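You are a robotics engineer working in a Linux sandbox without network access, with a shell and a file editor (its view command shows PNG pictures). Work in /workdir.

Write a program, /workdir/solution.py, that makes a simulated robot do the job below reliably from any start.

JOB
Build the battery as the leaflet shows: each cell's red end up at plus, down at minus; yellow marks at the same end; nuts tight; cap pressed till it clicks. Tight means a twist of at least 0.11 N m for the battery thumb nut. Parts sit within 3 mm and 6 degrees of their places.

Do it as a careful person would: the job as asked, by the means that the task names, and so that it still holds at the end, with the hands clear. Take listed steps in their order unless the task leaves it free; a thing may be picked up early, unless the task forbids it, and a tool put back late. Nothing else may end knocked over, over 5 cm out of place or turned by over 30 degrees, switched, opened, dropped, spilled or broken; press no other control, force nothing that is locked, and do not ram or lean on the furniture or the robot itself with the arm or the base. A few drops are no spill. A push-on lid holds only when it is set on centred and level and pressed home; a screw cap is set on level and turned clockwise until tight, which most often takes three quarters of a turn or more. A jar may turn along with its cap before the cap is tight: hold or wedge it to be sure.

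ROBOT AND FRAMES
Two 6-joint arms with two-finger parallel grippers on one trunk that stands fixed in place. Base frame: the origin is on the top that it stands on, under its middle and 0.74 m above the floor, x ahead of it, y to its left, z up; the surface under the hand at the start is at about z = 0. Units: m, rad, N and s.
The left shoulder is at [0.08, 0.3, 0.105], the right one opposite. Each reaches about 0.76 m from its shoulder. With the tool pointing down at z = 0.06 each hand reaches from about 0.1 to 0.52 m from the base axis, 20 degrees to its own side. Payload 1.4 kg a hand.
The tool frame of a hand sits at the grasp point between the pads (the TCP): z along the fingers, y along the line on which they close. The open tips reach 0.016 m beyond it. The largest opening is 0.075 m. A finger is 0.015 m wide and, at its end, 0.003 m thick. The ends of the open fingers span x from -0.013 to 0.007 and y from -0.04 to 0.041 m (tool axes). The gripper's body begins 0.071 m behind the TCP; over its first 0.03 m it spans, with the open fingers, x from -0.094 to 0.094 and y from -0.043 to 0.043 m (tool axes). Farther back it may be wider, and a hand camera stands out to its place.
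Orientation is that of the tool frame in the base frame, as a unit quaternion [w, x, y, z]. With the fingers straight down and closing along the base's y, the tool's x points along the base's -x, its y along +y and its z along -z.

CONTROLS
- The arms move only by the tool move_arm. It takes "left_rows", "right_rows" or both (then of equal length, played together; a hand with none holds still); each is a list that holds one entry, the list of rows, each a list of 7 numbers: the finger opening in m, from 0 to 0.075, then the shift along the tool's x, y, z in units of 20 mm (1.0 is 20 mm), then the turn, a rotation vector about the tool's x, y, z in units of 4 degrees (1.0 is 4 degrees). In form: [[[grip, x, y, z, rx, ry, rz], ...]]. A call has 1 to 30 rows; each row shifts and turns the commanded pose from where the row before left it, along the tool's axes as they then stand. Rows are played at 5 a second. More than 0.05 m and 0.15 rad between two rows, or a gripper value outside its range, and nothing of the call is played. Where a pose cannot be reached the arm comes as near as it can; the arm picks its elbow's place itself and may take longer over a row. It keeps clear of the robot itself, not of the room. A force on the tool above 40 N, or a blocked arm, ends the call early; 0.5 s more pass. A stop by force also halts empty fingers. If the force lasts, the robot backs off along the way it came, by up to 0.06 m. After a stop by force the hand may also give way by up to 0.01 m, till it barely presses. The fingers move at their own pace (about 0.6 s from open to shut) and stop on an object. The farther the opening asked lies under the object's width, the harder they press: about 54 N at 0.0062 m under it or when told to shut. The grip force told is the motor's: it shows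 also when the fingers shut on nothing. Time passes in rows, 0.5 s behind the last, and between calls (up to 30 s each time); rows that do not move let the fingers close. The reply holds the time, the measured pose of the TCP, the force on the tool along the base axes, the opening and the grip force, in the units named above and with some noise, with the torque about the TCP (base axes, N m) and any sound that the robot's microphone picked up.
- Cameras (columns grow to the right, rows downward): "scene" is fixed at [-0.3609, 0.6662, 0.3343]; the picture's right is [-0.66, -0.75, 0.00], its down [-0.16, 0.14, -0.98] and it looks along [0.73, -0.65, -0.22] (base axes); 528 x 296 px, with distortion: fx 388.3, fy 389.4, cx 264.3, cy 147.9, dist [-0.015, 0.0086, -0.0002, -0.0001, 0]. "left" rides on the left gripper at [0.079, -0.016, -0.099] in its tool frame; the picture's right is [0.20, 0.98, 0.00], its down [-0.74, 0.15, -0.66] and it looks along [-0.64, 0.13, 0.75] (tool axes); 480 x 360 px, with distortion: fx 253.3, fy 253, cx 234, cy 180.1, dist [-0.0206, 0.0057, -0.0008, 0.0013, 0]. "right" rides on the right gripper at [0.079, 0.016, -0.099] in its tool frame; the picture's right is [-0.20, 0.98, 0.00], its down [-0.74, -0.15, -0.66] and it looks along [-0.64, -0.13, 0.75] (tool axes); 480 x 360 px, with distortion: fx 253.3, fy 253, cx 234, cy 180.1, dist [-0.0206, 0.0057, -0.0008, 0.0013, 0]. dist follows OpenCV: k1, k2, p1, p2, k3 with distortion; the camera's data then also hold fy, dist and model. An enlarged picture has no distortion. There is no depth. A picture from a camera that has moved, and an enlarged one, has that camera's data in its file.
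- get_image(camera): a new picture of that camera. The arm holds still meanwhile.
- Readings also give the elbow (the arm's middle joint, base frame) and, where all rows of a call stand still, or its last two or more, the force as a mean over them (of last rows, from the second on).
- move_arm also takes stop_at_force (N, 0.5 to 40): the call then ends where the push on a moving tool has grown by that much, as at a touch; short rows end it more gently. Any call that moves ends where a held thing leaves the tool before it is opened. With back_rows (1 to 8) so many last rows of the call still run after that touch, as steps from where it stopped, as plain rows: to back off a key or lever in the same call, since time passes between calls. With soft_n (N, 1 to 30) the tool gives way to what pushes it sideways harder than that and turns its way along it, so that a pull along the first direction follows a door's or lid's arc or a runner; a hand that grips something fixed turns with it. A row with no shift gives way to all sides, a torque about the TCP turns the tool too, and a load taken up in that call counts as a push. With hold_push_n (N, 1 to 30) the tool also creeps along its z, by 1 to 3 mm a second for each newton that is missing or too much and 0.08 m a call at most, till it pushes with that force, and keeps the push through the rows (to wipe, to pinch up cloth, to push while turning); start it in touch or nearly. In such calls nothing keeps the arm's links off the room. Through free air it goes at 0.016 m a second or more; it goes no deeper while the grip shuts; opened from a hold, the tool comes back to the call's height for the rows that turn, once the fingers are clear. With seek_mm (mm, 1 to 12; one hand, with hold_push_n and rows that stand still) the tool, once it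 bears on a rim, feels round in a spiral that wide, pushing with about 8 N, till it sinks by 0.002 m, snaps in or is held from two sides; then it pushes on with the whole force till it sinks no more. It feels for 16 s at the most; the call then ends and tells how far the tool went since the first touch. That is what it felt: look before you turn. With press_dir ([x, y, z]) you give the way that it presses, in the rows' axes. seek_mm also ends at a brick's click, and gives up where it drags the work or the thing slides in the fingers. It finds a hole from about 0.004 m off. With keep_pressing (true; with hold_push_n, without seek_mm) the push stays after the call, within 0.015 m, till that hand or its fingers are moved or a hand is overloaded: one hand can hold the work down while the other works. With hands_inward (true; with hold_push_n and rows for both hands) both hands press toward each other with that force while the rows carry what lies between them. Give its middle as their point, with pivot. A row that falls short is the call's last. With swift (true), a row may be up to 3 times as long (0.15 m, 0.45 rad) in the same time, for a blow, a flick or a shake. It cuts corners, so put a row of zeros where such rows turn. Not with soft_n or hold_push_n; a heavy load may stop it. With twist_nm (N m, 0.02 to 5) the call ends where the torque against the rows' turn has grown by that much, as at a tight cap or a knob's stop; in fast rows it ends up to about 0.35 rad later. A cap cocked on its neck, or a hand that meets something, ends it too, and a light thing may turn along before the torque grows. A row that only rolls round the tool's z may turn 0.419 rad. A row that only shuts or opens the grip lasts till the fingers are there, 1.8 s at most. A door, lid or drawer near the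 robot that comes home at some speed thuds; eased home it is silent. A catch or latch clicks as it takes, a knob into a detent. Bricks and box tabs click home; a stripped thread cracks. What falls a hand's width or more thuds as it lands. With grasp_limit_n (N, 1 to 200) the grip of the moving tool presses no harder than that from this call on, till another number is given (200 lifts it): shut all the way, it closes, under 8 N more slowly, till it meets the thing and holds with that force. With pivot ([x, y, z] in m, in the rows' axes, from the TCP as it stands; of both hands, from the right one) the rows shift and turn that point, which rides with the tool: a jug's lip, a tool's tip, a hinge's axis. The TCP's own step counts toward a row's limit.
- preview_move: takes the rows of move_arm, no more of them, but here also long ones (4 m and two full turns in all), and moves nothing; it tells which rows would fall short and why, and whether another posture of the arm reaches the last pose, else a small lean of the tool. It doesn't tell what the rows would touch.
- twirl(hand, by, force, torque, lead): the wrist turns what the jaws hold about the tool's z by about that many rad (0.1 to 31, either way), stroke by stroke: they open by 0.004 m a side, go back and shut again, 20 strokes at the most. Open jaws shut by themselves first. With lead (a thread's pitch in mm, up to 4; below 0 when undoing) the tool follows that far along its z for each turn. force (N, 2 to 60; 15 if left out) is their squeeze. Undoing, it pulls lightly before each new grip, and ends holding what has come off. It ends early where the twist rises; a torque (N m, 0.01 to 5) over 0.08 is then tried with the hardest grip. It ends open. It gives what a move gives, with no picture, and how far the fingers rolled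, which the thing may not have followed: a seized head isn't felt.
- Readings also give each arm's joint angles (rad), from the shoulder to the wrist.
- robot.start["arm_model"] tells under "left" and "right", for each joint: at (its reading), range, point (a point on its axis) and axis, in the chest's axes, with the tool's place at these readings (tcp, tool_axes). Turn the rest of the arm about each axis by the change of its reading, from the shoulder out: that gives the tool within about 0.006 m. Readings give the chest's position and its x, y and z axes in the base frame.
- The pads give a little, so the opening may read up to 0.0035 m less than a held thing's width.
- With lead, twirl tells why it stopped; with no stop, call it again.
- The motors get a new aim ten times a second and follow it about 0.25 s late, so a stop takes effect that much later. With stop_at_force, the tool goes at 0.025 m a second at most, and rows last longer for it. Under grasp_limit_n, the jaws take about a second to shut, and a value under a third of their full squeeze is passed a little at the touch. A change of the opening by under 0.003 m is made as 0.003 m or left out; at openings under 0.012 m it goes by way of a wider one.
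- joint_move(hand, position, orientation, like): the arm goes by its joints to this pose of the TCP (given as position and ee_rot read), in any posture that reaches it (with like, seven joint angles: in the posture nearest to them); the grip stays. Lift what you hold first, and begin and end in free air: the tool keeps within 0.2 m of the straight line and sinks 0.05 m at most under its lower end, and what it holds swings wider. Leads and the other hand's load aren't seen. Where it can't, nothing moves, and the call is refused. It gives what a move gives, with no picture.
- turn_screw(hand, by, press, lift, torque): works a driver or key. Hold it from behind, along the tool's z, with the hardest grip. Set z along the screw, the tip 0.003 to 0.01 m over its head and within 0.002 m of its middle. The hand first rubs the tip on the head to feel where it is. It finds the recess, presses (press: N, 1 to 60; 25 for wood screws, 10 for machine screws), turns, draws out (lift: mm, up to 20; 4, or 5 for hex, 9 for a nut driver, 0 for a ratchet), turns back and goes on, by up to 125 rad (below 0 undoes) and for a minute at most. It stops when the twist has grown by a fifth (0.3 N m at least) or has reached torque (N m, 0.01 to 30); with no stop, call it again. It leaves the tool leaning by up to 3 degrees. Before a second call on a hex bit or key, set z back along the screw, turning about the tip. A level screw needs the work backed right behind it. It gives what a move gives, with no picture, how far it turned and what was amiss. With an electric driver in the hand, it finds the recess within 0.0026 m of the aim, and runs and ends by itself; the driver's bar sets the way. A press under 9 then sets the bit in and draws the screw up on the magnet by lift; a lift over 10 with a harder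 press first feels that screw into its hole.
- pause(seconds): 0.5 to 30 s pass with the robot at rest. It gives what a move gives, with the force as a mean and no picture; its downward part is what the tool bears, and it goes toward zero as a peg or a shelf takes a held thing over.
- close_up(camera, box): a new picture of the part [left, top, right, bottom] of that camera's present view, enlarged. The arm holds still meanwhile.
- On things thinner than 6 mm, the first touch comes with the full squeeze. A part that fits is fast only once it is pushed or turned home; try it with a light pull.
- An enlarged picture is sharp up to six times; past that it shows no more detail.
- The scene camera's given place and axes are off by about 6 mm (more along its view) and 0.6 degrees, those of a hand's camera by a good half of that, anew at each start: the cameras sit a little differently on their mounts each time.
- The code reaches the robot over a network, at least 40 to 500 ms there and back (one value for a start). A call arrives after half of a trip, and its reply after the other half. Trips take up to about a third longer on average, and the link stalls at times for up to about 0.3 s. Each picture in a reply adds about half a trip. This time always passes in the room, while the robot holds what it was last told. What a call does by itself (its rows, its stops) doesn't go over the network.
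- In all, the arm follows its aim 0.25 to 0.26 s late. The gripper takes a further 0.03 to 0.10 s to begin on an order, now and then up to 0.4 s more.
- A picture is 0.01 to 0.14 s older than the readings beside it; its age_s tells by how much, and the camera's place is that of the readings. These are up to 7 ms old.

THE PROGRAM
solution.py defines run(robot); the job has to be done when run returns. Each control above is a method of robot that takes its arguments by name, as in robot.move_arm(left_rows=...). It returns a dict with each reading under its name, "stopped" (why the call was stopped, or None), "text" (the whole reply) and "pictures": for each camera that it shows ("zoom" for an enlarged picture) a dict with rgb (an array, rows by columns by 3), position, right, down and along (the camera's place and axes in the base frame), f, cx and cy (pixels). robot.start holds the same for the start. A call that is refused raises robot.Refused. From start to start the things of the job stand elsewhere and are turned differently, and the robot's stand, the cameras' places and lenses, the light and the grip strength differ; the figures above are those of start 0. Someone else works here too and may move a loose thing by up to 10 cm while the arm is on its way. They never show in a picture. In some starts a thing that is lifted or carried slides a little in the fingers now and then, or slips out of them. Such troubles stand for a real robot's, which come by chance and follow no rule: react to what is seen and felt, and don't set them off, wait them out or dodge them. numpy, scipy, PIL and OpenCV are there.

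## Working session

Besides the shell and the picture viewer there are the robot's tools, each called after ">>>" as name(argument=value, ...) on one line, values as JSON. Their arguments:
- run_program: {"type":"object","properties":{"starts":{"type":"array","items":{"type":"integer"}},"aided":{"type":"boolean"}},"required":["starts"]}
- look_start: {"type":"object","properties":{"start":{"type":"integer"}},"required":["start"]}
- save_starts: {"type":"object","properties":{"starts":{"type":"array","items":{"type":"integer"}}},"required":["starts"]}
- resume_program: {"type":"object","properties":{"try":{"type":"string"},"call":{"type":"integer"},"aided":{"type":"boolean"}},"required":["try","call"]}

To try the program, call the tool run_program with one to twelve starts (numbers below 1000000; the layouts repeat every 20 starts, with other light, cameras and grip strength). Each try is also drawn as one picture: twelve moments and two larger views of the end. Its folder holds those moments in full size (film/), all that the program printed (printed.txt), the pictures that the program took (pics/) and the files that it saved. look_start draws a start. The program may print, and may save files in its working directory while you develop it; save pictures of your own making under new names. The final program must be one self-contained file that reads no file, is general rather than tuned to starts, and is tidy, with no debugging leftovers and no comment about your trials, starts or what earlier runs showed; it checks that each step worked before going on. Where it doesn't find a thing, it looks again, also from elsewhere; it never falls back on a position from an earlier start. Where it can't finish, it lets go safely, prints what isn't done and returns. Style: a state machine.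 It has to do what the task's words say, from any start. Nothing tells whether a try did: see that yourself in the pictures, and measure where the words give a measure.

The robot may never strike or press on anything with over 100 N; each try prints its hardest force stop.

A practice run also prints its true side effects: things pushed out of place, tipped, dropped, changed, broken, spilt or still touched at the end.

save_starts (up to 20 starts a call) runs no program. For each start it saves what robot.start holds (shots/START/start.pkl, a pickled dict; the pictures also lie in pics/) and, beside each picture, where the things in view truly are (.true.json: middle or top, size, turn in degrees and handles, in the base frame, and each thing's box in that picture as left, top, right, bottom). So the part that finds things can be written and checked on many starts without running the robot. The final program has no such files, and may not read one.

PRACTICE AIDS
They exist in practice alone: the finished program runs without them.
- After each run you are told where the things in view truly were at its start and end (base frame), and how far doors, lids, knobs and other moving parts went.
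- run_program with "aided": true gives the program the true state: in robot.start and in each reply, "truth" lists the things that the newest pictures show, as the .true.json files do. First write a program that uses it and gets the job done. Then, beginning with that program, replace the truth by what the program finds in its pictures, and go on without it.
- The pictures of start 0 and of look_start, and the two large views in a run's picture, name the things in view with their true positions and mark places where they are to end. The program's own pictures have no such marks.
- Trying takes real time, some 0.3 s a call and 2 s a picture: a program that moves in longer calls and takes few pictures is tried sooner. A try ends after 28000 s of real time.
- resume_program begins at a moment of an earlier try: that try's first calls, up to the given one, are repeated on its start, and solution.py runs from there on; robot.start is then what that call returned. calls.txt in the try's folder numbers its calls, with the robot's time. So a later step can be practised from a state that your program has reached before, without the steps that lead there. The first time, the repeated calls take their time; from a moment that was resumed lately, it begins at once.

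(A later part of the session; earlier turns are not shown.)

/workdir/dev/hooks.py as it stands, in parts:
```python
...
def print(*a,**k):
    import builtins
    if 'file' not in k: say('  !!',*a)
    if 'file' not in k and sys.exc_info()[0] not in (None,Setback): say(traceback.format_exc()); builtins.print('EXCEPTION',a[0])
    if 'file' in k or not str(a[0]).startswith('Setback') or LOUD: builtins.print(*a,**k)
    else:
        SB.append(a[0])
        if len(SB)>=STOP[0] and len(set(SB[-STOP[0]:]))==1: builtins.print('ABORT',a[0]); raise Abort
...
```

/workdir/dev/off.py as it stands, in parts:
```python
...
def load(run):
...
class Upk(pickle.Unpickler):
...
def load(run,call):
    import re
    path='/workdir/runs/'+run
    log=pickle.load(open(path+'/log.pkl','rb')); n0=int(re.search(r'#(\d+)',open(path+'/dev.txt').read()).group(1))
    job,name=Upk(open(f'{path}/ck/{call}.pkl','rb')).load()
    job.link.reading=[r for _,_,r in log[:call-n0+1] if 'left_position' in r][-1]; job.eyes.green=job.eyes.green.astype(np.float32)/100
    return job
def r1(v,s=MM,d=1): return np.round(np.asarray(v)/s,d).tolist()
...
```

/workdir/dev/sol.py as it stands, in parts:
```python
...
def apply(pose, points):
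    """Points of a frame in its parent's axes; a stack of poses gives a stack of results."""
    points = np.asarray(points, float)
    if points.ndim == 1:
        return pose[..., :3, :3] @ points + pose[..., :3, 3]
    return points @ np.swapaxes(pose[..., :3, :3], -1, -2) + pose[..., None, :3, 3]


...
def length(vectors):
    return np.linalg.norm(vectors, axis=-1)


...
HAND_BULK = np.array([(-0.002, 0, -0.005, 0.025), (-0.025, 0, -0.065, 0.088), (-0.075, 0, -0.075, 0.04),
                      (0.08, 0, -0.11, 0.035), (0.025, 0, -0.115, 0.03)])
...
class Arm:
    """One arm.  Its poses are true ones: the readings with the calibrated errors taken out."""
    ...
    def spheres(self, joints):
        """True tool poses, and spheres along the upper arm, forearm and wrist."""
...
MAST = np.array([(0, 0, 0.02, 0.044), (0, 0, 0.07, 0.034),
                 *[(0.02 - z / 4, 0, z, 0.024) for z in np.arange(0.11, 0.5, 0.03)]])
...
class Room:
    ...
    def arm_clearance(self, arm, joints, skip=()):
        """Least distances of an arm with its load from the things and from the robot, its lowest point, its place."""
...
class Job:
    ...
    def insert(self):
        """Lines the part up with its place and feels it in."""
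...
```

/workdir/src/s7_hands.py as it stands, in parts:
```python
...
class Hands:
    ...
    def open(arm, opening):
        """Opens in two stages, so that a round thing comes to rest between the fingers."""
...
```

```bash
cd /workdir && ls runs/074_start202/pics | grep png | awk -F_ '$1<100 || ($1>270 && $1<295)' | tr '\n' ' '; ls runs/074_start202/ck | sort -n | head -20 | tr '\n' ' '; sed -n 28,60p runs/074_start202/dev.txt | cut -c1-140; grep -n "kept from" -B32 -A6 src/s4_arm.py | sed -n 1,80p; sed -n '/^class Room/,/^class Eyes/p' src/s5_room.py; cat dev/off.py
```

```text
000_left.png 000_right.png 000_scene.png 002_zoom.png 005_zoom.png 007_zoom.png 011_zoom.png 013_zoom.png 016_zoom.png 020_zoom.png 024_zoom.png 025_zoom.png 028_zoom.png 029_zoom.png 031_zoom.png 032_zoom.png 037_zoom.png 038_zoom.png 043_zoom.png 045_zoom.png 048_zoom.png 052_zoom.png 054_zoom.png 056_zoom.png 061_zoom.png 064_zoom.png 065_zoom.png 067_zoom.png 068_zoom.png 071_zoom.png 072_zoom.png 076_zoom.png 077_zoom.png 081_zoom.png 082_zoom.png 084_zoom.png 085_zoom.png 088_zoom.png 089_zoom.png 091_zoom.png 092_zoom.png 096_zoom.png 097_zoom.png 099_zoom.png 276_zoom.png 277_zoom.png 281_zoom.png 290_zoom.png 293_zoom.png 16.pkl 31.pkl 48.pkl 94.pkl 111.pkl 170.pkl 204.pkl 216.pkl 221.pkl 238.pkl 241.pkl 243.pkl 255.pkl 270.pkl 283.pkl 284.pkl 285.pkl 299.pkl 312.pkl 317.pkl check #241 t418 r268 
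   #242 refit cradle 0.85 n593 [-0.2, 0.1, 0.1] [0.0, -0.1, 0.1] 
   #243 refit cell 1.00 n88 [0.3, -0.2, 0.1] [0.5, -0.3, 0.0] 
choose_part #243 t418 r269 cell 2
take #243 t418 r269 
   plan cell l60(33,35) l30(36,14) r30(36,14) r60(22,11) l0(22,11) l0(30,21)
   #246 refit cell 0.98 n108 [0.2, 2.7, -0.8] [-0.0, 0.2, -0.0] 
   #255 hold cell 0.98 n124 [-0.3, 0.6, -0.7] [0.3, 0.6, -0.6] 
carry #255 t440 r286 
   plan cell l29(36,14) r30(36,14) r60(22,11) l0(22,11) l0(30,21)
   #258 hold cell 0.89 n134 [-0.2, 0.8, -0.5] [0.4, 0.2, -0.6] 
   sink left -0.1 F 1.9
take #270 t461 r298 
   plan cell r30(36,14) r60(22,11) l0(22,11) l0(30,21)
   #274 refit cell 0.98 n134 [-0.2, -2.0, -2.0] [-0.6, 0.1, -0.2] 
   #283 hold cell 0.90 n61 [-0.6, 0.5, -0.1] [0.1, 0.1, 0.2] 
carry #283 t480 r306 
   plan cell r60(22,11) l0(22,11) l0(30,21)
   #284 move_arm {} {'stopped': 'stopped in row 20 (right hand): the arm was blocked; the commanded pose is now the measured one', 'stops so
  !! Setback: the right arm was stopped in row 20 (right hand): the arm was blocked; the commanded pose is now the measured one.
recover #284 t486 r310 
   #285 move_arm {} {'stops so far': 1}
carry #285 t487 r311 
   plan cell r60(22,11) l0(22,11) l0(30,21)
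   #286 move_arm {} {'stops so far': 1}
   #287 move_arm {} {'stops so far': 1}
   #288 hold cell 0.92 n61 [-0.4, 0.5, -0.1] [0.2, 0.0, 0.3] 
   #289 move_arm {} {'stops so far': 1}
   #290 move_arm {} {'stops so far': 1}
   #291 move_arm {} {'stops so far': 1}
   #292 move_arm {} {'stops so far': 1}
   #293 move_arm {} {'stops so far': 1}
   #294 move_arm {} {'stops so far': 1}
159-        return error @ tool, centres, np.array([0.05] * 5 + [0.045] * 4 + [0.05, 0.04, 0.04])
160-
161-    def rows(self, start, end, step, turn):
162-        """Rows that shift and turn the commanded pose as from one pose straight to another."""
163-        way = change(start, end)
164-        count = max(1, math.ceil(length(way[:3]) / step), math.ceil(length(way[3:]) / turn))
165-        shifts = way[:3] @ frame(turn=np.outer(np.arange(count) / count, way[3:]))[:, :3, :3]
166-        return [[self.grip, *(np.r_[shift, way[3:]] / count / ROW_UNITS).tolist()] for shift in shifts]
167-
168-    def still(self, count=1):
169-        return [[self.grip] + [0.0] * 6] * count
170-
171-    def rows_through(self, poses):
172-        return [row for start, end in zip(poses, poses[1:]) for row in self.rows(start, end, 0.04, 0.149)]
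173-
174-    def shift_push(self, joints, start, end):
175-        """Changes the downward push of a tool that bears on something at these joint angles."""
176-        pushes = np.linspace(start, end, 1 + math.ceil(abs(end - start) / 8))
177-        self.move(self.rows_through(self.pushing(np.tile(joints, (len(pushes), 1)), pushes)))
178-
179-    def play(self, rows, **options):
180-        """Plays rows; gives the reason if they were stopped.  Poses that the robot shuns are barred."""
181-        goal = self.pose
182-        for row in rows:
183-            goal = nudged(goal, row[1:] * ROW_UNITS)
184-        for first in range(0, len(rows), 30):
185-            batch = {self.side + '_rows': [rows[first:first + 30]]}
186-            reply = self.link.call('move_arm', **batch, **options)
187-            if reply['stopped']:
188-                return reply['stopped']
189-            if 'out of reach' in reply['text'] and np.any(np.abs(change(self.pose, goal)) > spread(12, 8)):
190-                self.barred += [self.pose, goal]
191:                return 'kept from its goal'
192-        return None
193-
194-    def move(self, rows):
195-        stopped = self.play(rows)
196-        if stopped:
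197-            raise Setback(f'the {self.side} arm was {stopped}')
class Room:
    def __init__(self, arms):
        self.arms = arms
        self.things = []
        self.screens = []
        self.doubt = 0.05

    def of_kind(self, *kinds):
        return [thing for thing in self.things if thing.kind in kinds]

    def besides(self, *things):
        return [thing for thing in self.things + self.screens if thing not in things]

    def landing(self, eye, ray):
        """Where a ray meets the top of a plate, a tray's floor or the table."""
        for thing in sorted(self.of_kind(*PLATES, KIT_TRAY, CELL_TRAY), key=lambda thing: -thing.middle[2]):
            level = TRAY_FLOOR if thing.kind in (KIT_TRAY, CELL_TRAY) else thing.middle[2] + thing.kind.middle[2]
            point = on_level(eye, ray, level)
            if np.all(np.abs(apply(inverse(thing.pose), point)[:2]) < thing.kind.high[:2]):
                return point
        return on_level(eye, ray)

    def rim_beside(self, thing):
        """The direction of the tray's rim if a cell stands close to it, where a socket may wedge it."""
        for tray in self.of_kind(CELL_TRAY):
            inset = tray.kind.high[:2] - np.abs(apply(inverse(tray.pose), thing.middle)[:2])
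            if thing.kind is CELL and abs(thing.pose[2, 2]) > 0.9 and 0 < inset.min() < 0.026:
                return tray.pose[:3, inset.argmax()]
        return None

    def clearance(self, centres, radii, skip=(), floor=True):
        """Least distance from the table and the things, for each of several sets of spheres."""
        shape = centres.shape[:2]
        points, radii = centres.reshape(-1, 3), np.broadcast_to(radii, shape).ravel()
        bottoms = points[:, 2] - radii
        gaps = np.minimum(bottoms if floor else np.inf + bottoms, HORIZON)
        low = np.flatnonzero(bottoms < CLUTTER_TOP + 0.03)
        low_points, low_radii = points[low], radii[low]
        for thing in self.besides(*skip):
            if thing in self.screens:
                gaps = np.minimum(gaps, thing.distance(points) - radii - 0.008)
            else:
                reach = length(thing.kind.high - thing.kind.middle) + 0.03
                near = low[((low_points - thing.middle) ** 2).sum(1) < (reach + low_radii) ** 2]
                gaps[near] = np.minimum(gaps[near], thing.distance(points[near]) - radii[near])
        return gaps.reshape(shape).min(1)

    def has_space_for(self, thing, skip):
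        """Whether a thing could be where it seems to be, without reaching into the table or into other things."""
        hull, skip = apply(thing.pose, thing.kind.hull)[None], [*skip, *self.screens, *self.of_kind(CRADLE, CELL_TRAY)]
        parts = [other for other in self.besides(*skip) if other.kind is not KIT_TRAY]
        return self.clearance(hull, 0.0, skip)[0] > -3.5 * MM and not any(map(thing.overlaps, parts))

    def other(self, arm):
        return self.arms[arm is self.arms[0]]

    def robot_clearance(self, arm, tools, centres, radii, parked=False):
        """Least distance of an arm from the mast, its own foot and axis, and the other arm, as it is or parked."""
        other = self.other(arm)
        tool, its_centres, its_radii = other.spheres(other.home if parked else other.joints)
        fixed = np.vstack([MAST, np.c_[its_centres[0], its_radii],
                           np.c_[apply(tool[0], HAND_BULK[:, :3]), HAND_BULK[:, 3]],
                           *[np.r_[each.foot + (-0.02, 0, 0.045), 0.085] for each in self.arms]])
        hand = apply(tools, HAND_BULK[:, :3])
        moving = np.concatenate([hand, centres[:, 3:]], axis=1)
        gaps = length(moving[:, :, None] - fixed[:, :3]) - fixed[:, 3] - np.r_[HAND_BULK[:, 3], radii[3:]][:, None]
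        own = length(hand[:, :, None] - centres[:, None, :3]) - HAND_BULK[:, 3:] - 0.035
        barred = [2 * length(hand - apply(pose, HAND_BULK[:, :3])).max(1) - 0.07 for pose in arm.barred]
        off_axis = length((centres[:, -1] - arm.foot)[:, :2]) - 0.04
        return np.min([gaps.min((1, 2)), own.min((1, 2)), off_axis, *barred], axis=0)

    def arm_clearance(self, arm, joints, skip=()):
        """Least distances of an arm with its load from the things and from the robot, its lowest point, its place."""
        tools, centres, radii = arm.spheres(joints)
        spheres = hand_spheres(arm.gap)
        if arm.held:
            load = apply(arm.hold, arm.held.kind.hull)
            spheres = np.r_[spheres, np.c_[load, np.zeros(len(load))]]
        hand = apply(tools, spheres[:, :3])
        gaps = np.c_[np.minimum(self.clearance(hand, spheres[:, 3], [arm.held, *skip]),
                                self.clearance(centres[:, 1:], radii[1:], [arm.held])),
                     self.robot_clearance(arm, tools, centres, radii)]
        return gaps, (hand[..., 2] - spheres[:, 3]).min(1), tools[:, :3, 3]

    def is_roomy(self, gaps):
        return (gaps > (0.015 + self.doubt, 0.02)).all(1)

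    def route(self, arm, goal, ceiling):
        """Joint waypoints that keep clear of things and, away from both ends, above the ceiling."""
        ends = np.array([arm.joints, goal])
        end_gaps, end_lows, end_places = self.arm_clearance(arm, ends)

        def is_clear(joints):
            gaps, lows, places = self.arm_clearance(arm, joints)
            away = places[:, None] - end_places
            wanted = np.minimum((end_gaps - 0.002 + 0.25 * length(away)[..., None]).min(1), (0.01 + self.doubt, 0.015))
            height = np.minimum((end_lows - 0.02 + length(away[..., :2])).min(1), ceiling)
            return (gaps >= wanted).all(1) & (lows >= height)

        def line_is_clear(start, end):
            count = 2 + int(np.abs((end - start) * JOINT_WEIGHTS).max() / 0.03)
            return is_clear(np.linspace(start, end, count)).all()

        if line_is_clear(*ends):
            return list(ends)
        shares = np.clip(RANDOM.uniform(-0.5, 1.5, (400, 1)), 0, 1)
        scatter = RANDOM.normal(size=(400, 6)) * RANDOM.uniform(0.05, 0.5, (400, 1))
        nodes = ends[0] + shares * (ends[1] - ends[0]) + scatter
        nodes = np.clip(nodes, arm.limits[:, 0] + JOINT_MARGIN, arm.limits[:, 1] - JOINT_MARGIN)
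        nodes = nodes[(np.abs(nodes[:, 4] - math.pi / 2) < 1.3) & (nodes[:, 2] < 2.6)]
        gaps, lows, _ = self.arm_clearance(arm, nodes)
        nodes = np.r_[ends, nodes[self.is_roomy(gaps) & (lows > ceiling + 0.01)][:90]]
        costs = length((nodes[:, None] - nodes) * JOINT_WEIGHTS) + 0.2
        checked = {}
        for _ in range(400):
            distances, previous = dijkstra(costs, indices=1, return_predecessors=True)
            if np.isinf(distances[0]):
                break
            path = [0]
            while path[-1] != 1:
                path.append(previous[path[-1]])
            for edge in zip(path, path[1:]):
                if edge not in checked:
                    checked[edge] = line_is_clear(*nodes[list(edge)])
                if not checked[edge]:
                    costs[edge] = costs[edge[::-1]] = np.inf
                    break
            else:
                return list(nodes[path])
        return None

    def travel(self, arm, goal):
        """Takes an arm to joint angles, high over the work if there is such a way."""
        path = self.route(arm, goal, CLUTTER_TOP) or self.route(arm, goal, 0.0)
        if not path:
            raise Setback(f'there is no free way for the {arm.side} arm')
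        arm.follow(path)

    def park(self, arm):
        if np.abs(arm.joints - arm.home).max() > 0.05:
            self.travel(arm, arm.home)

    def give_way_to(self, arm):
        self.park(self.other(arm))


# ---------------------------------------------------------------------------------------------
# Looking for things

PARTS = {CELL: 6, HOLDER: 1, COVER: 1, BLOCK: 1, BAR: 2, CAP: 1, NUT: 2}
SURE = {CAP: 0.75, NUT: 0.45}
FLOOR_CELL = 0.004
FLOOR_GRID = np.stack(np.meshgrid(np.arange(-0.3, 1.1, FLOOR_CELL), np.arange(-1, 1, FLOOR_CELL), [0.0],
                                  indexing='ij'), -1)[:, :, 0]


def match_on_floor(inner_map, outer_map, size, turns, open_behind=False):
    """Pose of the rectangle that best fills with the inner map and is bordered by the outer one."""
    half = int((length(np.array(size)) / 2 + 0.03) / FLOOR_CELL)
    offsets = np.stack(np.meshgrid(*[np.arange(-half, half + 1) * FLOOR_CELL] * 2, indexing='ij'), -1)
    best = -np.inf, None
    for turn in turns:
        local = offsets @ spin(turn)[:2, :2]
        over = (np.abs(local) - np.array(size) / 2).max(-1)
        inner = (over < 0) * np.where(over > -0.025, 1, 0.3)
        outer = (over > 0) & (over < 0.025) & ~(open_behind & (local[..., 0] > size[0] / 4))
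        scores = sum(cv2.filter2D(image, -1, (mask / mask.sum()).astype(np.float32), borderType=cv2.BORDER_CONSTANT)
                     for image, mask in ((inner_map, inner), (outer_map, outer))) / 2
        cell = np.unravel_index(scores.argmax(), scores.shape)
        if scores[cell] > best[0]:
            best = scores[cell], frame(FLOOR_GRID[cell], (0, 0, turn))
    return best[1]


class Eyes:
"""offline helpers"""
import sys,pickle,glob,time
sys.path.insert(0,'/workdir/dev')
from sol import *
import sol
np.set_printoptions(precision=4,suppress=True,linewidth=170)
class Fake:
    Refused=KeyError
    def __init__(s,start): s.start=start
def replay(path):
    """link and the views of a run"""
    log=pickle.load(open(path+'/log.pkl','rb')); link=Link(Fake(log[0][2])); views=[]
    for n,k,r in log[1:]:
        if 'left_position' in r:
            link.reading=r
            for a in link.arms: a.note_reading()
        if n=='close_up' and k['camera']!='scene' and 'pictures' in r:
            v=View(link.arms[k['camera']=='right'],r['pictures']['zoom']); v.raw=r['pictures']['zoom']['rgb']; v.truth=r.get('truth'); views.append(v)
    return link,views,log
def draw(view,things,others=(),sc=2,im=None,col=(255,0,255)):
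    if im is None: im=cv2.resize(np.ascontiguousarray(view.raw[...,::-1]),None,fx=sc,fy=sc,interpolation=cv2.INTER_CUBIC)
    if things:
        p=view.edges(list(things),list(others))[0]
        for u in view.project(p)[0]: cv2.circle(im,tuple(np.round((u+.5)*sc-.5).astype(int)),1 if sc>1.5 else 0,col,-1)
    return im
def tile(ims,cols,out='/workdir/tmp/a.png'):
    ims=list(ims)
    while len(ims)%cols: ims.append(np.zeros_like(ims[0]))
    cv2.imwrite(out,np.vstack([np.hstack(ims[r:r+cols]) for r in range(0,len(ims),cols)]))
KINDS={k.name:k for k in vars(sol).values() if isinstance(k,Kind)}
TN={'cell cradle':CRADLE,'round cell':CELL,'link bar':BAR,'top holder':HOLDER,'terminal block':BLOCK,'battery cover':COVER,'battery thumb nut':NUT,'dust cap':CAP,'cell tray':CELL_TRAY,'battery kit tray':KIT_TRAY}
def load(run):
    path='/workdir/runs/'+run; link,views,log=replay(path); out=pickle.load(open(path+'/out.pkl','rb'))
    for a,e in zip(link.arms,out['errors']): a.errors=e
    for v in views: v.settle()
    room=Room(link.arms); ts=[Thing(KINDS[n],p) for n,p in out['things']]
    room.things=[t for t in ts if t.kind not in (LEAFLET,WALL)]; room.screens=[t for t in ts if t.kind in (LEAFLET,WALL)]
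    room.doubt=.005; eyes=Eyes(link,room); eyes.wide_views=[v for v in views if v.focal<260]
    T={}
    for n,k,r in log:
        for t in r.get('truth') or []: T[t['name'],tuple(np.round(t['centre'],2))]=t
    T=[t for t in T.values() if t['name'] in TN]
    c=[t for t in T if 'cradle' in t['name']][0]
    A=room.of_kind(CRADLE)[0].pose@inverse(frame((*c['centre'][:2],0),(0,0,c['yaw']*DEG)))
    truth=[]
    for t in T:
        k=TN[t['name']]; R=spin(t['yaw']*DEG)
        if t['tilt']>60: R=R@frame(turn=(0,math.pi/2,0))
        th=Thing(k,A@frame(t['centre'])@R@frame(-k.middle)); th.t=t; truth.append(th)
    return link,room,eyes,views,truth
def crop(v,things,others=(),size=360,margin=1.25,extra=None):
    """overlay of edge points (green = matched, magenta = not) round the things"""
    P=np.vstack([apply(t.pose,t.kind.corners) for t in things[:1]]); px=v.project(P)[0]; c=(px.min(0)+px.max(0))/2; w=np.ptp(px,axis=0).max()*margin; s=size/w
    M=np.array([[s,0,size/2-s*c[0]],[0,s,size/2-s*c[1]]]); im=cv2.warpAffine(np.ascontiguousarray(v.raw[...,::-1]),M,(size,size),flags=cv2.INTER_CUBIC)
    f=Fit(list(things),[v],list(others),frame(),spread(1,1),windows=()); r=f.measure(v,list(others),.6*MM); p=v.edges(list(things),list(others))[0]
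    for u,row in zip(v.project(p)[0]@M[:,:2].T+M[:,2],r):
        cv2.circle(im,tuple(np.round(u).astype(int)),1,(0,255,255) if abs(row[7])<3*row[9] and row[8]>.25 else (255,0,255),-1)
    return im
class Upk(pickle.Unpickler):
    def persistent_load(s,p): return KINDS[p[1]] if p[0]=='kind' else STEPS[p[1]] if p[0]=='step' else getattr(sol,p[1]) if p[0]=='class' else None
def load(run,call):
    import re
    path='/workdir/runs/'+run
    log=pickle.load(open(path+'/log.pkl','rb')); n0=int(re.search(r'#(\d+)',open(path+'/dev.txt').read()).group(1))
    job,name=Upk(open(f'{path}/ck/{call}.pkl','rb')).load()
    job.link.reading=[r for _,_,r in log[:call-n0+1] if 'left_position' in r][-1]; job.eyes.green=job.eyes.green.astype(np.float32)/100
    return job
def r1(v,s=MM,d=1): return np.round(np.asarray(v)/s,d).tolist()
TRUE={'cell':'round cell','top holder':'top holder','link bar':'link bar','terminal block':'terminal block','cover':'battery cover','thumb nut':'battery thumb nut','dust cap':'dust cap','cradle':'cell cradle'}
def saved_views(run):
    """(call, view, moved things, others, truth, gap)"""
    import re
    path='/workdir/runs/'+run
    log=pickle.load(open(path+'/log.pkl','rb')); n0=int(re.search(r'#(\d+)',open(path+'/dev.txt').read()).group(1)); V=pickle.load(open(path+'/views.pkl','rb'))
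    tints={}
    for w in V:
        n,k,r=log[w[0]-n0]; p=r['pictures']['zoom']
        v=View.__new__(View); v.tool,v.pose=w[2:4]; v.eye=v.pose[:3,3]; v.hand=hand_hulls(w[4]); v.focal,v.centre=p['f'],np.array([p['cx'],p['cy']]); v.size=np.array(p['rgb'].shape[1::-1])
        v.arm=tints.setdefault(k['camera'],Fake(None)); v.arm.__dict__.setdefault('tint',np.zeros(3,np.float32))
        v.raw=p['rgb']; v.rgb=cv2.GaussianBlur(p['rgb'].astype(np.float32),(0,0),.7); v.features=colour_features(v.rgb); v.features-=v.colour_cast(); v.maps={}; v.free=v.mask([(v.tool,v.hand)])
        yield w[0],v,[Thing(KINDS[a],b) for a,b,m in w[5] if m],[Thing(KINDS[a],b) for a,b,m in w[5] if not m],r.get('truth'),w[4]
```

```bash
cd /workdir && cat > tmp/b202.py <<'EOF'
import sys; sys.path.insert(0,'/workdir/dev')
from off import *
import off
def ld(c):
    job,name=Upk(open(f'/workdir/runs/074_start202/ck/{c}.pkl','rb')).load(); return job,name
j,_=ld(283); print({k:type(v).__name__ for k,v in vars(j.arms[1]).items()})
for c in (31,94,283,284,285):
    j,n=ld(c)
    for a in j.arms:
        print(c,n,a.side,{k:(np.round(v,2).tolist() if k in('joints','home') else None) for k,v in vars(a).items() if k in('joints','home')},[r1(b[:3,3],d=0) for b in a.barred])
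    print([(t.kind.name,r1(t.middle,d=0)) for t in j.room.screens])
EOF
python3 tmp/b202.py; sed -n 60,160p src/s4_arm.py; sed -n 198,260p src/s4_arm.py; sed -n '/def go(/,/def check_hold/p' src/s7_hands.py; sed -n '/    def calibrate(/,/    def track(/p' src/s5_room.py | head -40;  sed -n '/    def look(/,/^    def [a-k]/p' src/s5_room.py | head -60
```

```text
{'link': 'Link', 'side': 'str', 'rest': 'ndarray', 'limits': 'ndarray', 'points': 'ndarray', 'axes': 'ndarray', 'tool': 'ndarray', 'upright_points': 'ndarray', 'signs': 'ndarray', 'wrist': 'ndarray', 'wrist_length': 'float64', 'foot': 'ndarray', 'lens': 'tuple', 'mount': 'ndarray', 'errors': 'ndarray', 'tint': 'ndarray', 'grip': 'float', 'trailing': 'ndarray', 'home': 'ndarray', 'held': 'Thing', 'hold': 'ndarray', 'first_hold': 'ndarray', 'width': 'float64', 'barred': 'list'}
31 recover left {'home': [-1.08, -0.5, 1.8, 1.5, 1.57, 0.0]} []
31 recover right {'home': [0.01, -0.5, 1.8, 1.5, 1.57, 0.0]} [[211.0, 176.0, 273.0], [92.0, 76.0, 201.0]]
[('leaflet', [603.0, 164.0, 104.0]), ('wall', [813.0, 186.0, 750.0])]
94 recover left {'home': [-1.08, -0.5, 1.8, 1.5, 1.57, 0.0]} []
94 recover right {'home': [0.01, -0.5, 1.8, 1.5, 1.57, 0.0]} [[211.0, 176.0, 273.0], [92.0, 76.0, 201.0], [237.0, 164.0, 210.0], [152.0, -5.0, 247.0]]
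[('leaflet', [603.0, 253.0, 104.0]), ('wall', [814.0, 261.0, 750.0])]
283 carry left {'home': [-1.08, -0.5, 1.8, 1.5, 1.57, 0.0]} []
283 carry right {'home': [0.01, -0.5, 1.8, 1.5, 1.57, 0.0]} []
[('leaflet', [599.0, 249.0, 104.0]), ('wall', [810.0, 257.0, 750.0])]
284 recover left {'home': [-1.08, -0.5, 1.8, 1.5, 1.57, 0.0]} []
284 recover right {'home': [0.01, -0.5, 1.8, 1.5, 1.57, 0.0]} []
[('leaflet', [599.0, 249.0, 104.0]), ('wall', [810.0, 257.0, 750.0])]
285 carry left {'home': [-1.08, -0.5, 1.8, 1.5, 1.57, 0.0]} []
285 carry right {'home': [0.01, -0.5, 1.8, 1.5, 1.57, 0.0]} []
[('leaflet', [599.0, 249.0, 104.0]), ('wall', [810.0, 257.0, 750.0])]

    @property
    def twist(self):
        """The torque against a clockwise turn, with the joints' friction in it."""
        return self.link.reading[self.side + '_torque'][2]

    @property
    def slack(self):
        """Where each joint stands in its play, from -1 to 1."""
        return (self.joints - self.trailing) / PLAY_WIDTH

    @property
    def pose(self):
        return self.error(self.joints, self.slack) @ self.read_pose

    @property
    def camera(self):
        """The camera's pose in the tool frame."""
        return nudged(self.mount, self.errors[MOUNT])

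    @property
    def holds_askew(self):
        """Whether the fingers close at a slant to the faces of what they hold."""
        x, y, z = np.abs(self.hold[1, :3])
        return max(max(x, y) if self.held.kind.symmetry else math.hypot(x, y), z) < math.cos(6 * DEG)

    def note_reading(self):
        self.trailing = np.clip(self.trailing, self.joints - PLAY_WIDTH, self.joints + PLAY_WIDTH)
        if self.held:
            self.held.pose = self.pose @ self.hold

    def chain(self, joints):
        """Tool poses, joint points and joint axes for rows of joint angles."""
        joints = np.atleast_2d(joints)
        turns = frame(turn=(joints - self.rest)[..., None] * self.axes)
        turns[..., :3, 3] = self.points - (turns[..., :3, :3] @ self.points[..., None])[..., 0]
        pose = np.tile(np.eye(4), (len(joints), 1, 1))
        points, axes = [], []
        for k in range(6):
            points.append(apply(pose, self.points[k]))
            axes.append(pose[:, :3, :3] @ self.axes[k])
            pose = pose @ turns[:, k]
        return pose @ self.tool, np.stack(points, 1), np.stack(axes, 1)

    def nominal_joints(self, poses):
        """Joint angles for read poses, and the angle left to the nearest limit (below 0: no reach)."""
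        upright = self.upright_points
        wrist = apply(poses, self.wrist) - self.foot
        swing = np.arctan2(wrist[:, 1], wrist[:, 0])
        turn = (spin(-swing) @ poses)[:, :3, :3]
        pitch = np.arctan2(turn[:, 0, 2], turn[:, 2, 2]) % (2 * math.pi)
        side = -np.arcsin(np.clip(turn[:, 1, 2], -1, 1))
        roll = np.arctan2(turn[:, 1, 0], turn[:, 1, 1])
        out = length(wrist[:, :2]) - self.wrist_length * np.sin(pitch) - (upright[1, 0] - upright[0, 0])
        up = wrist[:, 2] - self.wrist_length * np.cos(pitch) - upright[1, 2]
        upper, fore = length(upright[2] - upright[1]), upright[3] - upright[2]
        cosine = (out ** 2 + up ** 2 - upper ** 2 - fore @ fore) / (2 * upper * length(fore))
        bend = np.arccos(np.clip(cosine, -1, 1))
        shoulder = np.arctan2(out, up) - np.arctan2(length(fore) * np.sin(bend), upper + length(fore) * cosine)
        elbow = bend - math.atan2(fore[0], fore[2])
        joints = np.c_[self.signs[0] * swing, shoulder, elbow, pitch - shoulder - elbow,
                       math.pi / 2 + self.signs[1] * side, self.signs[2] * roll]
        room = np.minimum(joints - self.limits[:, 0], self.limits[:, 1] - joints).min(1)
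        return joints, np.minimum(room, bend - 0.3)

    def error(self, joints, slack=0.0, errors=None):
        """What carries the read tool pose to the true one: joint offsets, sag, play and the stand's lean."""
        errors = self.errors if errors is None else errors
        tool, points, axes = self.chain(joints)
        centres = np.stack([points[:, 1:3].mean(1), points[:, 2:4].mean(1), points[:, 3:5].mean(1),
                            points[:, 5], apply(tool, (-0.044, 0, -0.09))], 1)
        weights = -9.8 * LINK_MASSES * (np.arange(1, 6) >= np.arange(6)[:, None])
        levers = np.cross(centres[:, None] - points[:, :, None], EZ)
        load = np.einsum('njlk,njk,jl->nj', levers, axes, weights)
        true = self.chain(joints + errors[OFFSETS] + errors[FLEX] * load + errors[PLAY] * slack)[0]
        result = nudged(frame(self.foot), errors[BASE]) @ frame(-self.foot) @ true @ inverse(tool)
        return result if np.ndim(joints) == 2 else result[0]

    def solve(self, poses):
        """Joint angles, room to the limits and the poses to command, for true poses."""
        poses = commands = np.reshape(poses, (-1, 4, 4))
        for _ in range(2):
            commands = inverse(self.error(self.nominal_joints(commands)[0])) @ poses
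        return *self.nominal_joints(commands), commands

    def pushing(self, joints, push):
        """The poses to command so that the soft joints stay at their angles and the tool pushes straight down."""
        tool, points, axes = self.chain(joints)
        levers = np.cross(axes, tool[:, None, :3, 3] - points)[..., 2]
        return self.chain(joints - np.reshape(push, (-1, 1)) * levers / JOINT_STIFFNESS)[0]

    def spheres(self, joints):
        """True tool poses, and spheres along the upper arm, forearm and wrist."""
        tool, points, _ = self.chain(joints)
        error = self.error(np.atleast_2d(joints))
        centres = [points[:, a] + t * (points[:, a + 1] - points[:, a])
                   for a, stations in ((1, (0, 0.25, 0.5, 0.75, 1)), (2, (0.25, 0.5, 0.75, 1)), (3, (1,)))
                   for t in stations]
        centres = np.stack(centres + [points[:, 5], apply(tool, self.wrist)], 1)
        return error @ tool, centres, np.array([0.05] * 5 + [0.045] * 4 + [0.05, 0.04, 0.04])


    def follow(self, path):
        """Moves along straight lines in joint space."""
        rows, last = [], self.read_pose
        for start, end in zip(path, path[1:]):
            count = 1 + int(np.abs(end - start).max() / 0.02)
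            poses = self.chain(np.linspace(start, end, count + 1)[1:])[0]
            for pose, after in zip(poses, [*poses[1:], None]):
                if after is None or np.any(length(change(last, after).reshape(2, 3)) > (0.04, 0.145)):
                    rows += self.rows(last, pose, 0.045, 0.148)
                    last = pose
            rows += self.still()
        self.move(rows)

    def glide(self, pose, step=0.01):
        """Moves the command in a straight line by what the tool lacks of a pose."""
        if self.solve(pose)[1][0] < 0:
            raise Setback(f'the {self.side} arm cannot reach far enough')
        self.move(self.rows(self.pose, pose, step, 0.08))

    def settle(self, pose, tolerance=1 * MM, tries=3):
        """Brings the tool to a pose in free air, as closely as friction allows."""
        for _ in range(tries):
            self.glide(pose)
            if length(self.pose[:3, 3] - pose[:3, 3]) < tolerance:
                return

    def steer(self, pose, stride=2 * MM, way=-EZ):
        """Goes on to a pose in free air by short steps; joints that keep moving take corrections best."""
        for _ in range(3 + int((pose - self.pose)[:3, 3] @ way / stride)):
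            left = (pose - self.pose)[:3, 3] @ way
            if left < 0.7 * MM:
                return
            self.glide(shifted(pose, -max(left - stride, 0) * way))

    def feel_round(self, reach):
        """Slides a part that bears on a rim round in a widening spiral; gives whether it has found its hole."""
        start, offset = self.pose, np.zeros(3)
        for radius in np.arange(1.5 * MM, reach, SPIRAL_PITCH):
            turns = np.linspace(0, 1, 21)[1:]
            ring = (radius + SPIRAL_PITCH * turns)[:, None] * spin(2 * math.pi * turns)[:, :3, 0]
            for arc in np.split(ring, 2):
                self.move(self.rows_through(shifted(start, np.r_[[offset], arc])))
                offset, moved = arc[-1], self.pose[:3, 3] - start[:3, 3]
                if moved[2] < -0.9 * MM:
                    self.glide(shifted(self.pose, (moved - offset) * (1, 1, 0)))
                    return True
        self.glide(shifted(self.pose, -offset))
        return False

    def sink(self, depth, force, beyond=0.0, reach=0.0):
        """Sinks by a depth and a little beyond, or till it presses with a force; gives the depth left.

        Where it is held up early, it feels round as far as the reach.
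        """
        goal, spare, searches = self.pose[2, 3] - depth, force / STIFFNESS, 3 if reach else 0
        while depth + beyond > 0.5 * MM:
            if spare > 0.8 * MM:
                stride = min(depth + beyond + 0.3 * MM, spare, 0.008)
                self.glide(shifted(self.pose, -stride * EZ), 2.5 * MM)
                spare -= stride
            elif searches and depth > 1.1 * MM:
                searches = searches - 1 if self.feel_round(reach) else 0
    def go(self, arm, tool):
        (joints,), (room,), _ = arm.solve(tool)
        if room < 0:
            raise Setback(f'the {arm.side} arm cannot reach far enough')
        self.room.give_way_to(arm)
        self.room.travel(arm, joints)

    def grip(self, arm, thing, width, opening):
        arm.set_grip(0)
        if not width - 4.5 * MM < arm.gap < width + 2 * MM:
            self.let_go(arm, max(opening, arm.gap + 6 * MM))
            raise Setback(f'the fingers missed the {thing.kind.name}')

    def seize(self, thing, stance):
        """Looks at a thing from just above, and grips it."""
        arm, planned = stance.arm, thing.pose
        arm.set_grip(stance.opening)
        self.go(arm, backed_off(stance.tool))
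        self.eyes.track(arm, thing)
        tool = thing.kind.alike(thing.pose, planned) @ inverse(planned) @ stance.tool
        if np.any(np.abs(change(stance.tool, tool)) > spread(8, 8)):
            raise Setback(f'the {thing.kind.name} lies otherwise than was thought')
        arm.settle(backed_off(tool, 0.014), 2 * MM, 2)
        arm.glide(backed_off(tool, 0.007))
        arm.steer(tool, 2.5 * MM, tool[:3, 2])
        thing.doubtful = True
        self.grip(arm, thing, stance.width, stance.opening)
        thing.doubtful = False
        arm.hold = arm.first_hold = inverse(arm.pose) @ thing.pose

    def lift(self, thing, stance):
        """Lifts a gripped thing and measures how it is held; gives False, and lets go, if its tray comes along."""
        arm, start = stance.arm, stance.arm.pose
        if self.room.rim_beside(thing) is not None:
            foot = thing.middle * (1, 1, 0) + 0.012 * EZ
            before = self.eyes.shoot(arm, around(foot, 0.04))
            arm.glide(shifted(start, 0.018 * EZ), 0.007)
            if self.eyes.ground_follows(before, thing, foot):
                arm.sink(arm.pose[2, 3] - start[2, 3], 4)
                self.let_go(arm, stance.opening)
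                return False
        arm.held, arm.width = thing, stance.width
        arm.glide(shifted(start, (LIFT + 2 * MM) * EZ), 0.007)
        self.check_hold(arm)
        return True

    def rock(self, arm, cell, side):
        """Leans a gripped cell over on its edge, which raises its foot, and rights it at that height."""
        leans = leaning(cell, side, 13)
        joints = arm.solve(leans @ arm.pose)[0]
        arm.shift_push(joints[0], 0, ROCKING_PUSH)
        arm.move(arm.rows_through(arm.pushing(joints, ROCKING_PUSH)))
        arm.shift_push(joints[-1], ROCKING_PUSH, 0)
        foot = apply(arm.pose @ arm.hold @ inverse(cell.pose), cell.middle * (1, 1, 0) + TRAY_FLOOR * EZ)
        righting = frame(foot + 3 * MM * EZ) @ frame(turn=-turn_of(leans)) @ frame(-foot)
        arm.move(arm.rows_through([arm.read_pose, *arm.solve(righting @ arm.pose)[2]]))
        cell.pose = arm.pose @ arm.hold

    def nudge(self, thing, stance):
        """Pushes a thing along with shut fingers."""
        arm, push = stance.arm, stance.place.offsets[-1]
        arm.set_grip(0)
        self.go(arm, shifted(stance.tool, LIFT * EZ))
        arm.settle(shifted(stance.tool, 0.02 * EZ), 2 * MM)
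        arm.glide(shifted(stance.tool, 0.008 * EZ))
        arm.steer(stance.tool, 2.5 * MM)
        if arm.pose[2, 3] - stance.tool[2, 3] < 4 * MM:
            arm.glide(shifted(stance.tool, push), 4 * MM)
            thing.pose = shifted(thing.pose, push - 7 * MM * unit(push))
            arm.glide(shifted(stance.tool, push - 6 * MM * unit(push) + 3 * MM * EZ))

    def feel_hold(self, arm):
        """Makes sure that a thing is still held; if it has slipped out, it is to be searched for."""
        thing = arm.held
        arm.play(arm.still(3))
        if arm.gap < 3 * MM:
            arm.held = None
            self.room.things.remove(thing)
            raise Setback(f'the {thing.kind.name} has slipped out of the fingers')

    def check_hold(self, arm):
    def calibrate(self, arm, cradle, count):
        """Shows the cradle to an arm's camera from postures that differ as much as they can."""
        self.room.give_way_to(arm)
        visited, used = [arm.joints], 0
        for _ in range(2 * count):
            outline = apply(cradle.pose, CRADLE.corners)
            joints, eyes = self.viewpoints(arm, outline, (0.2, max(0.35, length(cradle.middle - arm.foot))))
            if not len(joints):
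                break
            novelty = length(joints[:, None] - np.array(visited)).min(1) - 0.25 * length(joints - arm.joints)
            best = next((k for k in np.argsort(-novelty) if unit(eyes[k] - cradle.middle)[2] > 0.45
                         and self.unhidden(eyes[k], outline, [cradle]).mean() > 0.8), 0)
            visited.append(joints[best])
            self.room.travel(arm, joints[best])
            view = self.shoot(arm, around(cradle.middle, 0.075 + 0.03 / (1 + used)))
            used += self.learn(view, cradle)
            self.shoot(arm)
            if used == count:
                return
        if used < count / 2:
            raise Setback(f'the {arm.side} camera has seen too little of the cradle')

    def learn(self, view, cradle):
        for sighted in detect(view, CRADLE, [], on_level, 0.05)[:1]:
            fit = Fit([sighted], [view], [], frame(sighted.middle), spread(15, 5), (1.5, 1, 0.6))
            if fit.support > 0.6 and self.calibration.update(view, fit):
                cradle.pose = self.calibration.cradle_pose(self.calibration.state)
                return True
        return False

    def search_spots(self, focus):
        """Places on the table within reach, those nearest to the points of the focus first."""
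        spots = FLOOR_GRID[::10, ::10].reshape(-1, 3) + 0.012 * EZ
        reach = np.min([length(spots - arm.foot) for arm in self.arms], axis=0)
        spots = spots[(reach > 0.08) & (reach < 0.7) & (spots[:, 0] > -0.1) & (length(spots) > 0.07)]
        for thing in self.room.besides(*self.room.of_kind(KIT_TRAY, CELL_TRAY)):
            spots = spots[thing.distance(spots) > 0]
        return spots[np.argsort(length(spots[:, None] - np.array(focus)).min(1))]

    def sweep(self, focus, size=0.035):
    def look(self, points, skip=(), arms=None, near=0.3, avoid=(), wider=0.0):
        """An enlarged picture of some points; an arm moves if no camera sees them well.

        Avoid lists places of the camera that the new one should differ from.
        """
        arms = [arm for arm in arms or self.arms if not arm.held]
        middle = points.mean(0)

        def faults(eyes):
            sight = eyes - middle
            repeats = sum(np.maximum(unit(sight) @ unit(eye - middle) - 0.6, 0) for eye in avoid)
            flatness = np.maximum(0.75 - unit(sight)[:, 2], 0)
            return 12 * np.maximum(length(sight) - near, 0) + 10 * flatness + 12 * repeats

        options = []
        for arm in arms:
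            eye = apply(arm.pose, arm.camera[:3, 3])
            if self.framed(arm, arm.pose[None], points)[0] > 0.95:
                options.append((faults(eye[None])[0], arm, None, eye))
        if not any(option[0] < 0.5 and self.unhidden(option[3], points, skip).mean() > 0.85 for option in options):
            for arm in arms:
                joints, eyes = self.viewpoints(arm, points, (0.16, max(near, length(middle - arm.foot))))
                costs = 0.5 + faults(eyes) + length((joints - arm.joints) * JOINT_WEIGHTS)
                options += [(costs[k], arm, joints[k], eyes[k]) for k in np.argsort(costs)[:25]]
        if not options:
            return None
        _, arm, joints, _ = min(options,
                                key=lambda option: option[0] - 8 * self.unhidden(option[3], points, skip).mean())
        if joints is not None:
            self.room.give_way_to(arm)
            self.room.travel(arm, joints)
        return self.shoot(arm, np.r_[points, around(middle, wider)])

    def floor_map(self, test, height=0.0, favour=1):
```

```bash
cd /workdir && python3 - <<'EOF'
import cv2,json,numpy as np
ims=[]
for n in ('000_scene','028_zoom','029_zoom','031_zoom','091_zoom','092_zoom'):
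    im=cv2.resize(cv2.imread(f'runs/074_start202/pics/{n}.png'),(440,330)); 
    try:
        d=json.load(open(f'runs/074_start202/pics/{n}.json')); print(n,{k:d[k] for k in d if k in('camera','position','along')})
    except Exception as e: print(e)
    cv2.putText(im,n,(5,20),0,.7,(0,0,255),2); ims.append(im)
cv2.imwrite('tmp/a.png',np.vstack([np.hstack(ims[:3]),np.hstack(ims[3:])]))
EOF
grep -h -i "reach\|block" runs/073_start182/calls.txt | head -5; grep '!!' runs/073_start182/dev.txt | cut -c1-150 | head
```

```text
000_scene {'position': [-0.2511, 0.9216, 0.4949], 'along': [0.5109, -0.7588, -0.404]}
028_zoom {'position': [-0.0288, 0.146, 0.221], 'along': [0.9538, -0.2568, -0.1556]}
029_zoom {'position': [-0.0288, 0.146, 0.221], 'along': [0.9538, -0.2569, -0.1556]}
031_zoom {'position': [0.2971, 0.0663, 0.3044], 'along': [0.3741, 0.7081, -0.5988]}
091_zoom {'position': [0.4605, -0.0238, 0.3372], 'along': [-0.5554, 0.7394, -0.3805]}
092_zoom {'position': [0.4601, -0.0229, 0.3342], 'along': [-0.5638, 0.7367, -0.3732]}
  !! Setback: the right arm was kept from its goal.
  !! Setback: the left arm was kept from its goal.
  !! Setback: the left arm was kept from its goal.
  !! Setback: the left arm was kept from its goal.
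  !! Setback: the left arm was kept from its goal.
  !! Setback: the left arm was kept from its goal.
```

View /workdir/tmp/a.png

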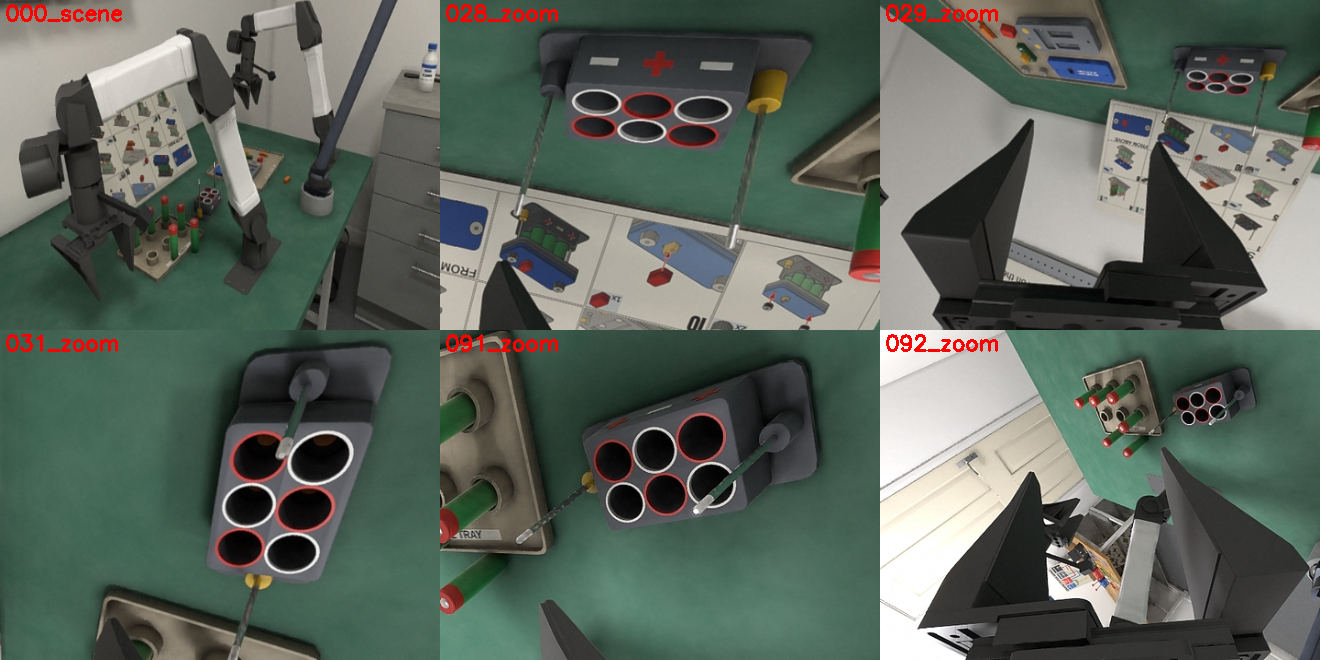

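```bash
cd /workdir && cat > tmp/b202.py <<'EOF'
import sys; sys.path.insert(0,'/workdir/dev')
from off import *
def ld(c):
    job,name=Upk(open(f'/workdir/runs/074_start202/ck/{c}.pkl','rb')).load(); return job,name
Arm.joints=property(lambda s:s.trailing); Arm.gap=property(lambda s:0.018)
for c in (283,284,285):
    j,n=ld(c); a=j.arms[1]; q=a.trailing[None]
    gaps,lows,pl=j.room.arm_clearance(a,q)
    tools,cen,rad=a.spheres(q)
    print(c,n,'L',j.arms[0].trailing.round(2),'R',q[0].round(2),'gaps',r1(gaps),'low',r1(lows),'tcp',r1(pl,d=0),'z',tools[0,:3,2].round(2), 'x',tools[0,:3,0].round(2))
    hand=apply(tools,HAND_BULK[:,:3])[0]
    print('  mast',r1((length(hand[:,None]-MAST[:,:3])-MAST[:,3]-HAND_BULK[:,3:]).min()),r1((length(cen[0][:,None]-MAST[:,:3])-MAST[:,3]-rad[:,None]).min()), 'limits',a.limits.round(2).tolist())
print(MAST.round(3).tolist())
print([(t.kind.name,r1(t.middle,d=0)) for t in j.room.things])
EOF
python3 tmp/b202.py; grep -c "blocked" runs/07[0-3]*/dev.txt runs/06[7-9]*/dev.txt | grep -v ':0'
```

```text
283 carry L [-1.08 -0.5   1.81  1.49  1.55 -0.01] R [ 0.89  0.8   1.06  0.92  1.37 -0.43] gaps [[18.2, 129.7]] low [18.2] tcp [[358.0, 137.0, 40.0]] z [ 0.1   0.47 -0.88] x [-0.16 -0.86 -0.48]
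  mast 255.5 189.1 limits [[-2.58, 3.02], [-1.54, 2.06], [0.03, 3.05], [-1.54, 1.54], [0.03, 3.11], [-2.06, 2.06]]
284 recover L [-1.08 -0.51  1.81  1.49  1.55 -0.01] R [ 1.44  0.49  1.41  0.82  2.41 -1.59] gaps [[56.2, 22.6]] low [117.1] tcp [[244.0, 158.0, 182.0]] z [ 0.77  0.27 -0.57] x [ 0.63 -0.43  0.64]
  mast 141.1 87.0 limits [[-2.58, 3.02], [-1.54, 2.06], [0.03, 3.05], [-1.54, 1.54], [0.03, 3.11], [-2.06, 2.06]]
285 carry L [-1.08 -0.51  1.81  1.49  1.55 -0.01] R [ 1.44  0.49  1.41  0.82  2.41 -1.59] gaps [[56.2, 22.6]] low [117.1] tcp [[244.0, 158.0, 182.0]] z [ 0.77  0.27 -0.57] x [ 0.63 -0.43  0.64]
  mast 141.1 87.0 limits [[-2.58, 3.02], [-1.54, 2.06], [0.03, 3.05], [-1.54, 1.54], [0.03, 3.11], [-2.06, 2.06]]
[[0.0, 0.0, 0.02, 0.044], [0.0, 0.0, 0.07, 0.034], [-0.008, 0.0, 0.11, 0.024], [-0.015, 0.0, 0.14, 0.024], [-0.023, 0.0, 0.17, 0.024], [-0.03, 0.0, 0.2, 0.024], [-0.038, 0.0, 0.23, 0.024], [-0.045, 0.0, 0.26, 0.024], [-0.053, 0.0, 0.29, 0.024], [-0.06, 0.0, 0.32, 0.024], [-0.068, 0.0, 0.35, 0.024], [-0.075, 0.0, 0.38, 0.024], [-0.083, 0.0, 0.41, 0.024], [-0.09, 0.0, 0.44, 0.024], [-0.098, 0.0, 0.47, 0.024], [-0.105, 0.0, 0.5, 0.024]]
[('cradle', [283.0, 209.0, 48.0]), ('kit tray', [314.0, -72.0, 5.0]), ('cell tray', [284.0, 409.0, 10.0]), ('top holder', [271.0, -24.0, 12.0]), ('cover', [360.0, -10.0, 10.0]), ('terminal block', [336.0, -113.0, 17.0]), ('link bar', [293.0, -168.0, 10.0]), ('dust cap', [281.0, -116.0, 10.0]), ('thumb nut', [402.0, -151.0, 10.0]), ('thumb nut', [395.0, -103.0, 10.0]), ('cell', [199.0, 369.0, 35.0]), ('cell', [271.0, 206.0, 39.0]), ('cell', [247.0, 175.0, 152.0]), ('cell', [320.0, 466.0, 39.0]), ('cell', [322.0, 409.0, 39.0]), ('link bar', [141.0, -70.0, 5.0]), ('cell', [224.0, 423.0, 39.0])]
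```

```bash
cd /workdir && cat >> tmp/b202.py <<'EOF'
j,n=ld(284); a=j.arms[1]; o=j.arms[0]; tools,cen,rad=a.spheres(a.trailing[None]); t2,c2,r2=o.spheres(o.trailing)
hand=apply(tools,HAND_BULK[:,:3])[0]; mov=np.r_[hand,cen[0,3:]]; mr=np.r_[HAND_BULK[:,3],rad[3:]]
g=length(mov[:,None]-c2[0])-r2-mr[:,None]; k=np.unravel_index(g.argmin(),g.shape)
print('pair',k,len(hand),r1(g.min()),r1(mov[k[0]],d=0),mr[k[0]],r1(c2[0,k[1]],d=0)); print(r1(c2[0],d=0)); print(HAND_BULK.round(3).tolist())
own=length(hand[:,None]-cen[0][None,:3])-HAND_BULK[:,3:]-0.035; print('own',r1(own.min()), 'feet',r1(o.foot,d=0),r1(a.foot,d=0))
EOF
python3 tmp/b202.py | tail -4; grep -n "home\b" src/s4_arm.py | head; grep -n "^RAISED" -A2 src/*.py; grep -n "robot_clearance" src/*.py; for f in runs/06[7-9]*/dev.txt runs/07*/dev.txt; do c=$(grep -c "kept from its goal" $f); [ $c -gt 0 ] && echo $f $c; done
```

```text
pair (np.int64(11), np.int64(3)) 5 22.6 [120.0, 157.0, 267.0] 0.05 [24.0, 233.0, 278.0]
[[69.0, 318.0, 105.0], [54.0, 289.0, 163.0], [39.0, 261.0, 221.0], [24.0, 233.0, 278.0], [9.0, 205.0, 336.0], [35.0, 253.0, 367.0], [61.0, 302.0, 398.0], [87.0, 351.0, 428.0], [113.0, 399.0, 459.0], [142.0, 455.0, 403.0], [131.0, 432.0, 356.0], [125.0, 422.0, 390.0]]
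[[-0.002, 0.0, -0.005, 0.025], [-0.025, 0.0, -0.065, 0.088], [-0.075, 0.0, -0.075, 0.04], [0.08, 0.0, -0.11, 0.035], [0.025, 0.0, -0.115, 0.03]]
own 263.2 feet [60.0, 300.0, 0.0] [60.0, -300.0, 0.0]
44:        self.home = np.r_[self.joints[0], RAISED]
src/s4_arm.py:6:RAISED = np.array([-0.5, 1.8, 1.5, math.pi / 2, 0])
src/s4_arm.py-7-ROW_UNITS = np.r_[[0.02] * 3, [4 * DEG] * 3]
src/s4_arm.py-8-STIFFNESS = 1100
src/s5_room.py:69:    def robot_clearance(self, arm, tools, centres, radii, parked=False):
src/s5_room.py:94:                     self.robot_clearance(arm, tools, centres, radii)]
src/s6_plan.py:112:        body = self.room.robot_clearance(arm, poses, centres, radii, parked=True)
runs/067_start147/dev.txt 2
runs/071_start168/dev.txt 1
runs/073_start182/dev.txt 6
runs/073_start185/dev.txt 1
runs/073_start187/dev.txt 2
runs/074_start202/dev.txt 2
runs/074_start209/dev.txt 1
```

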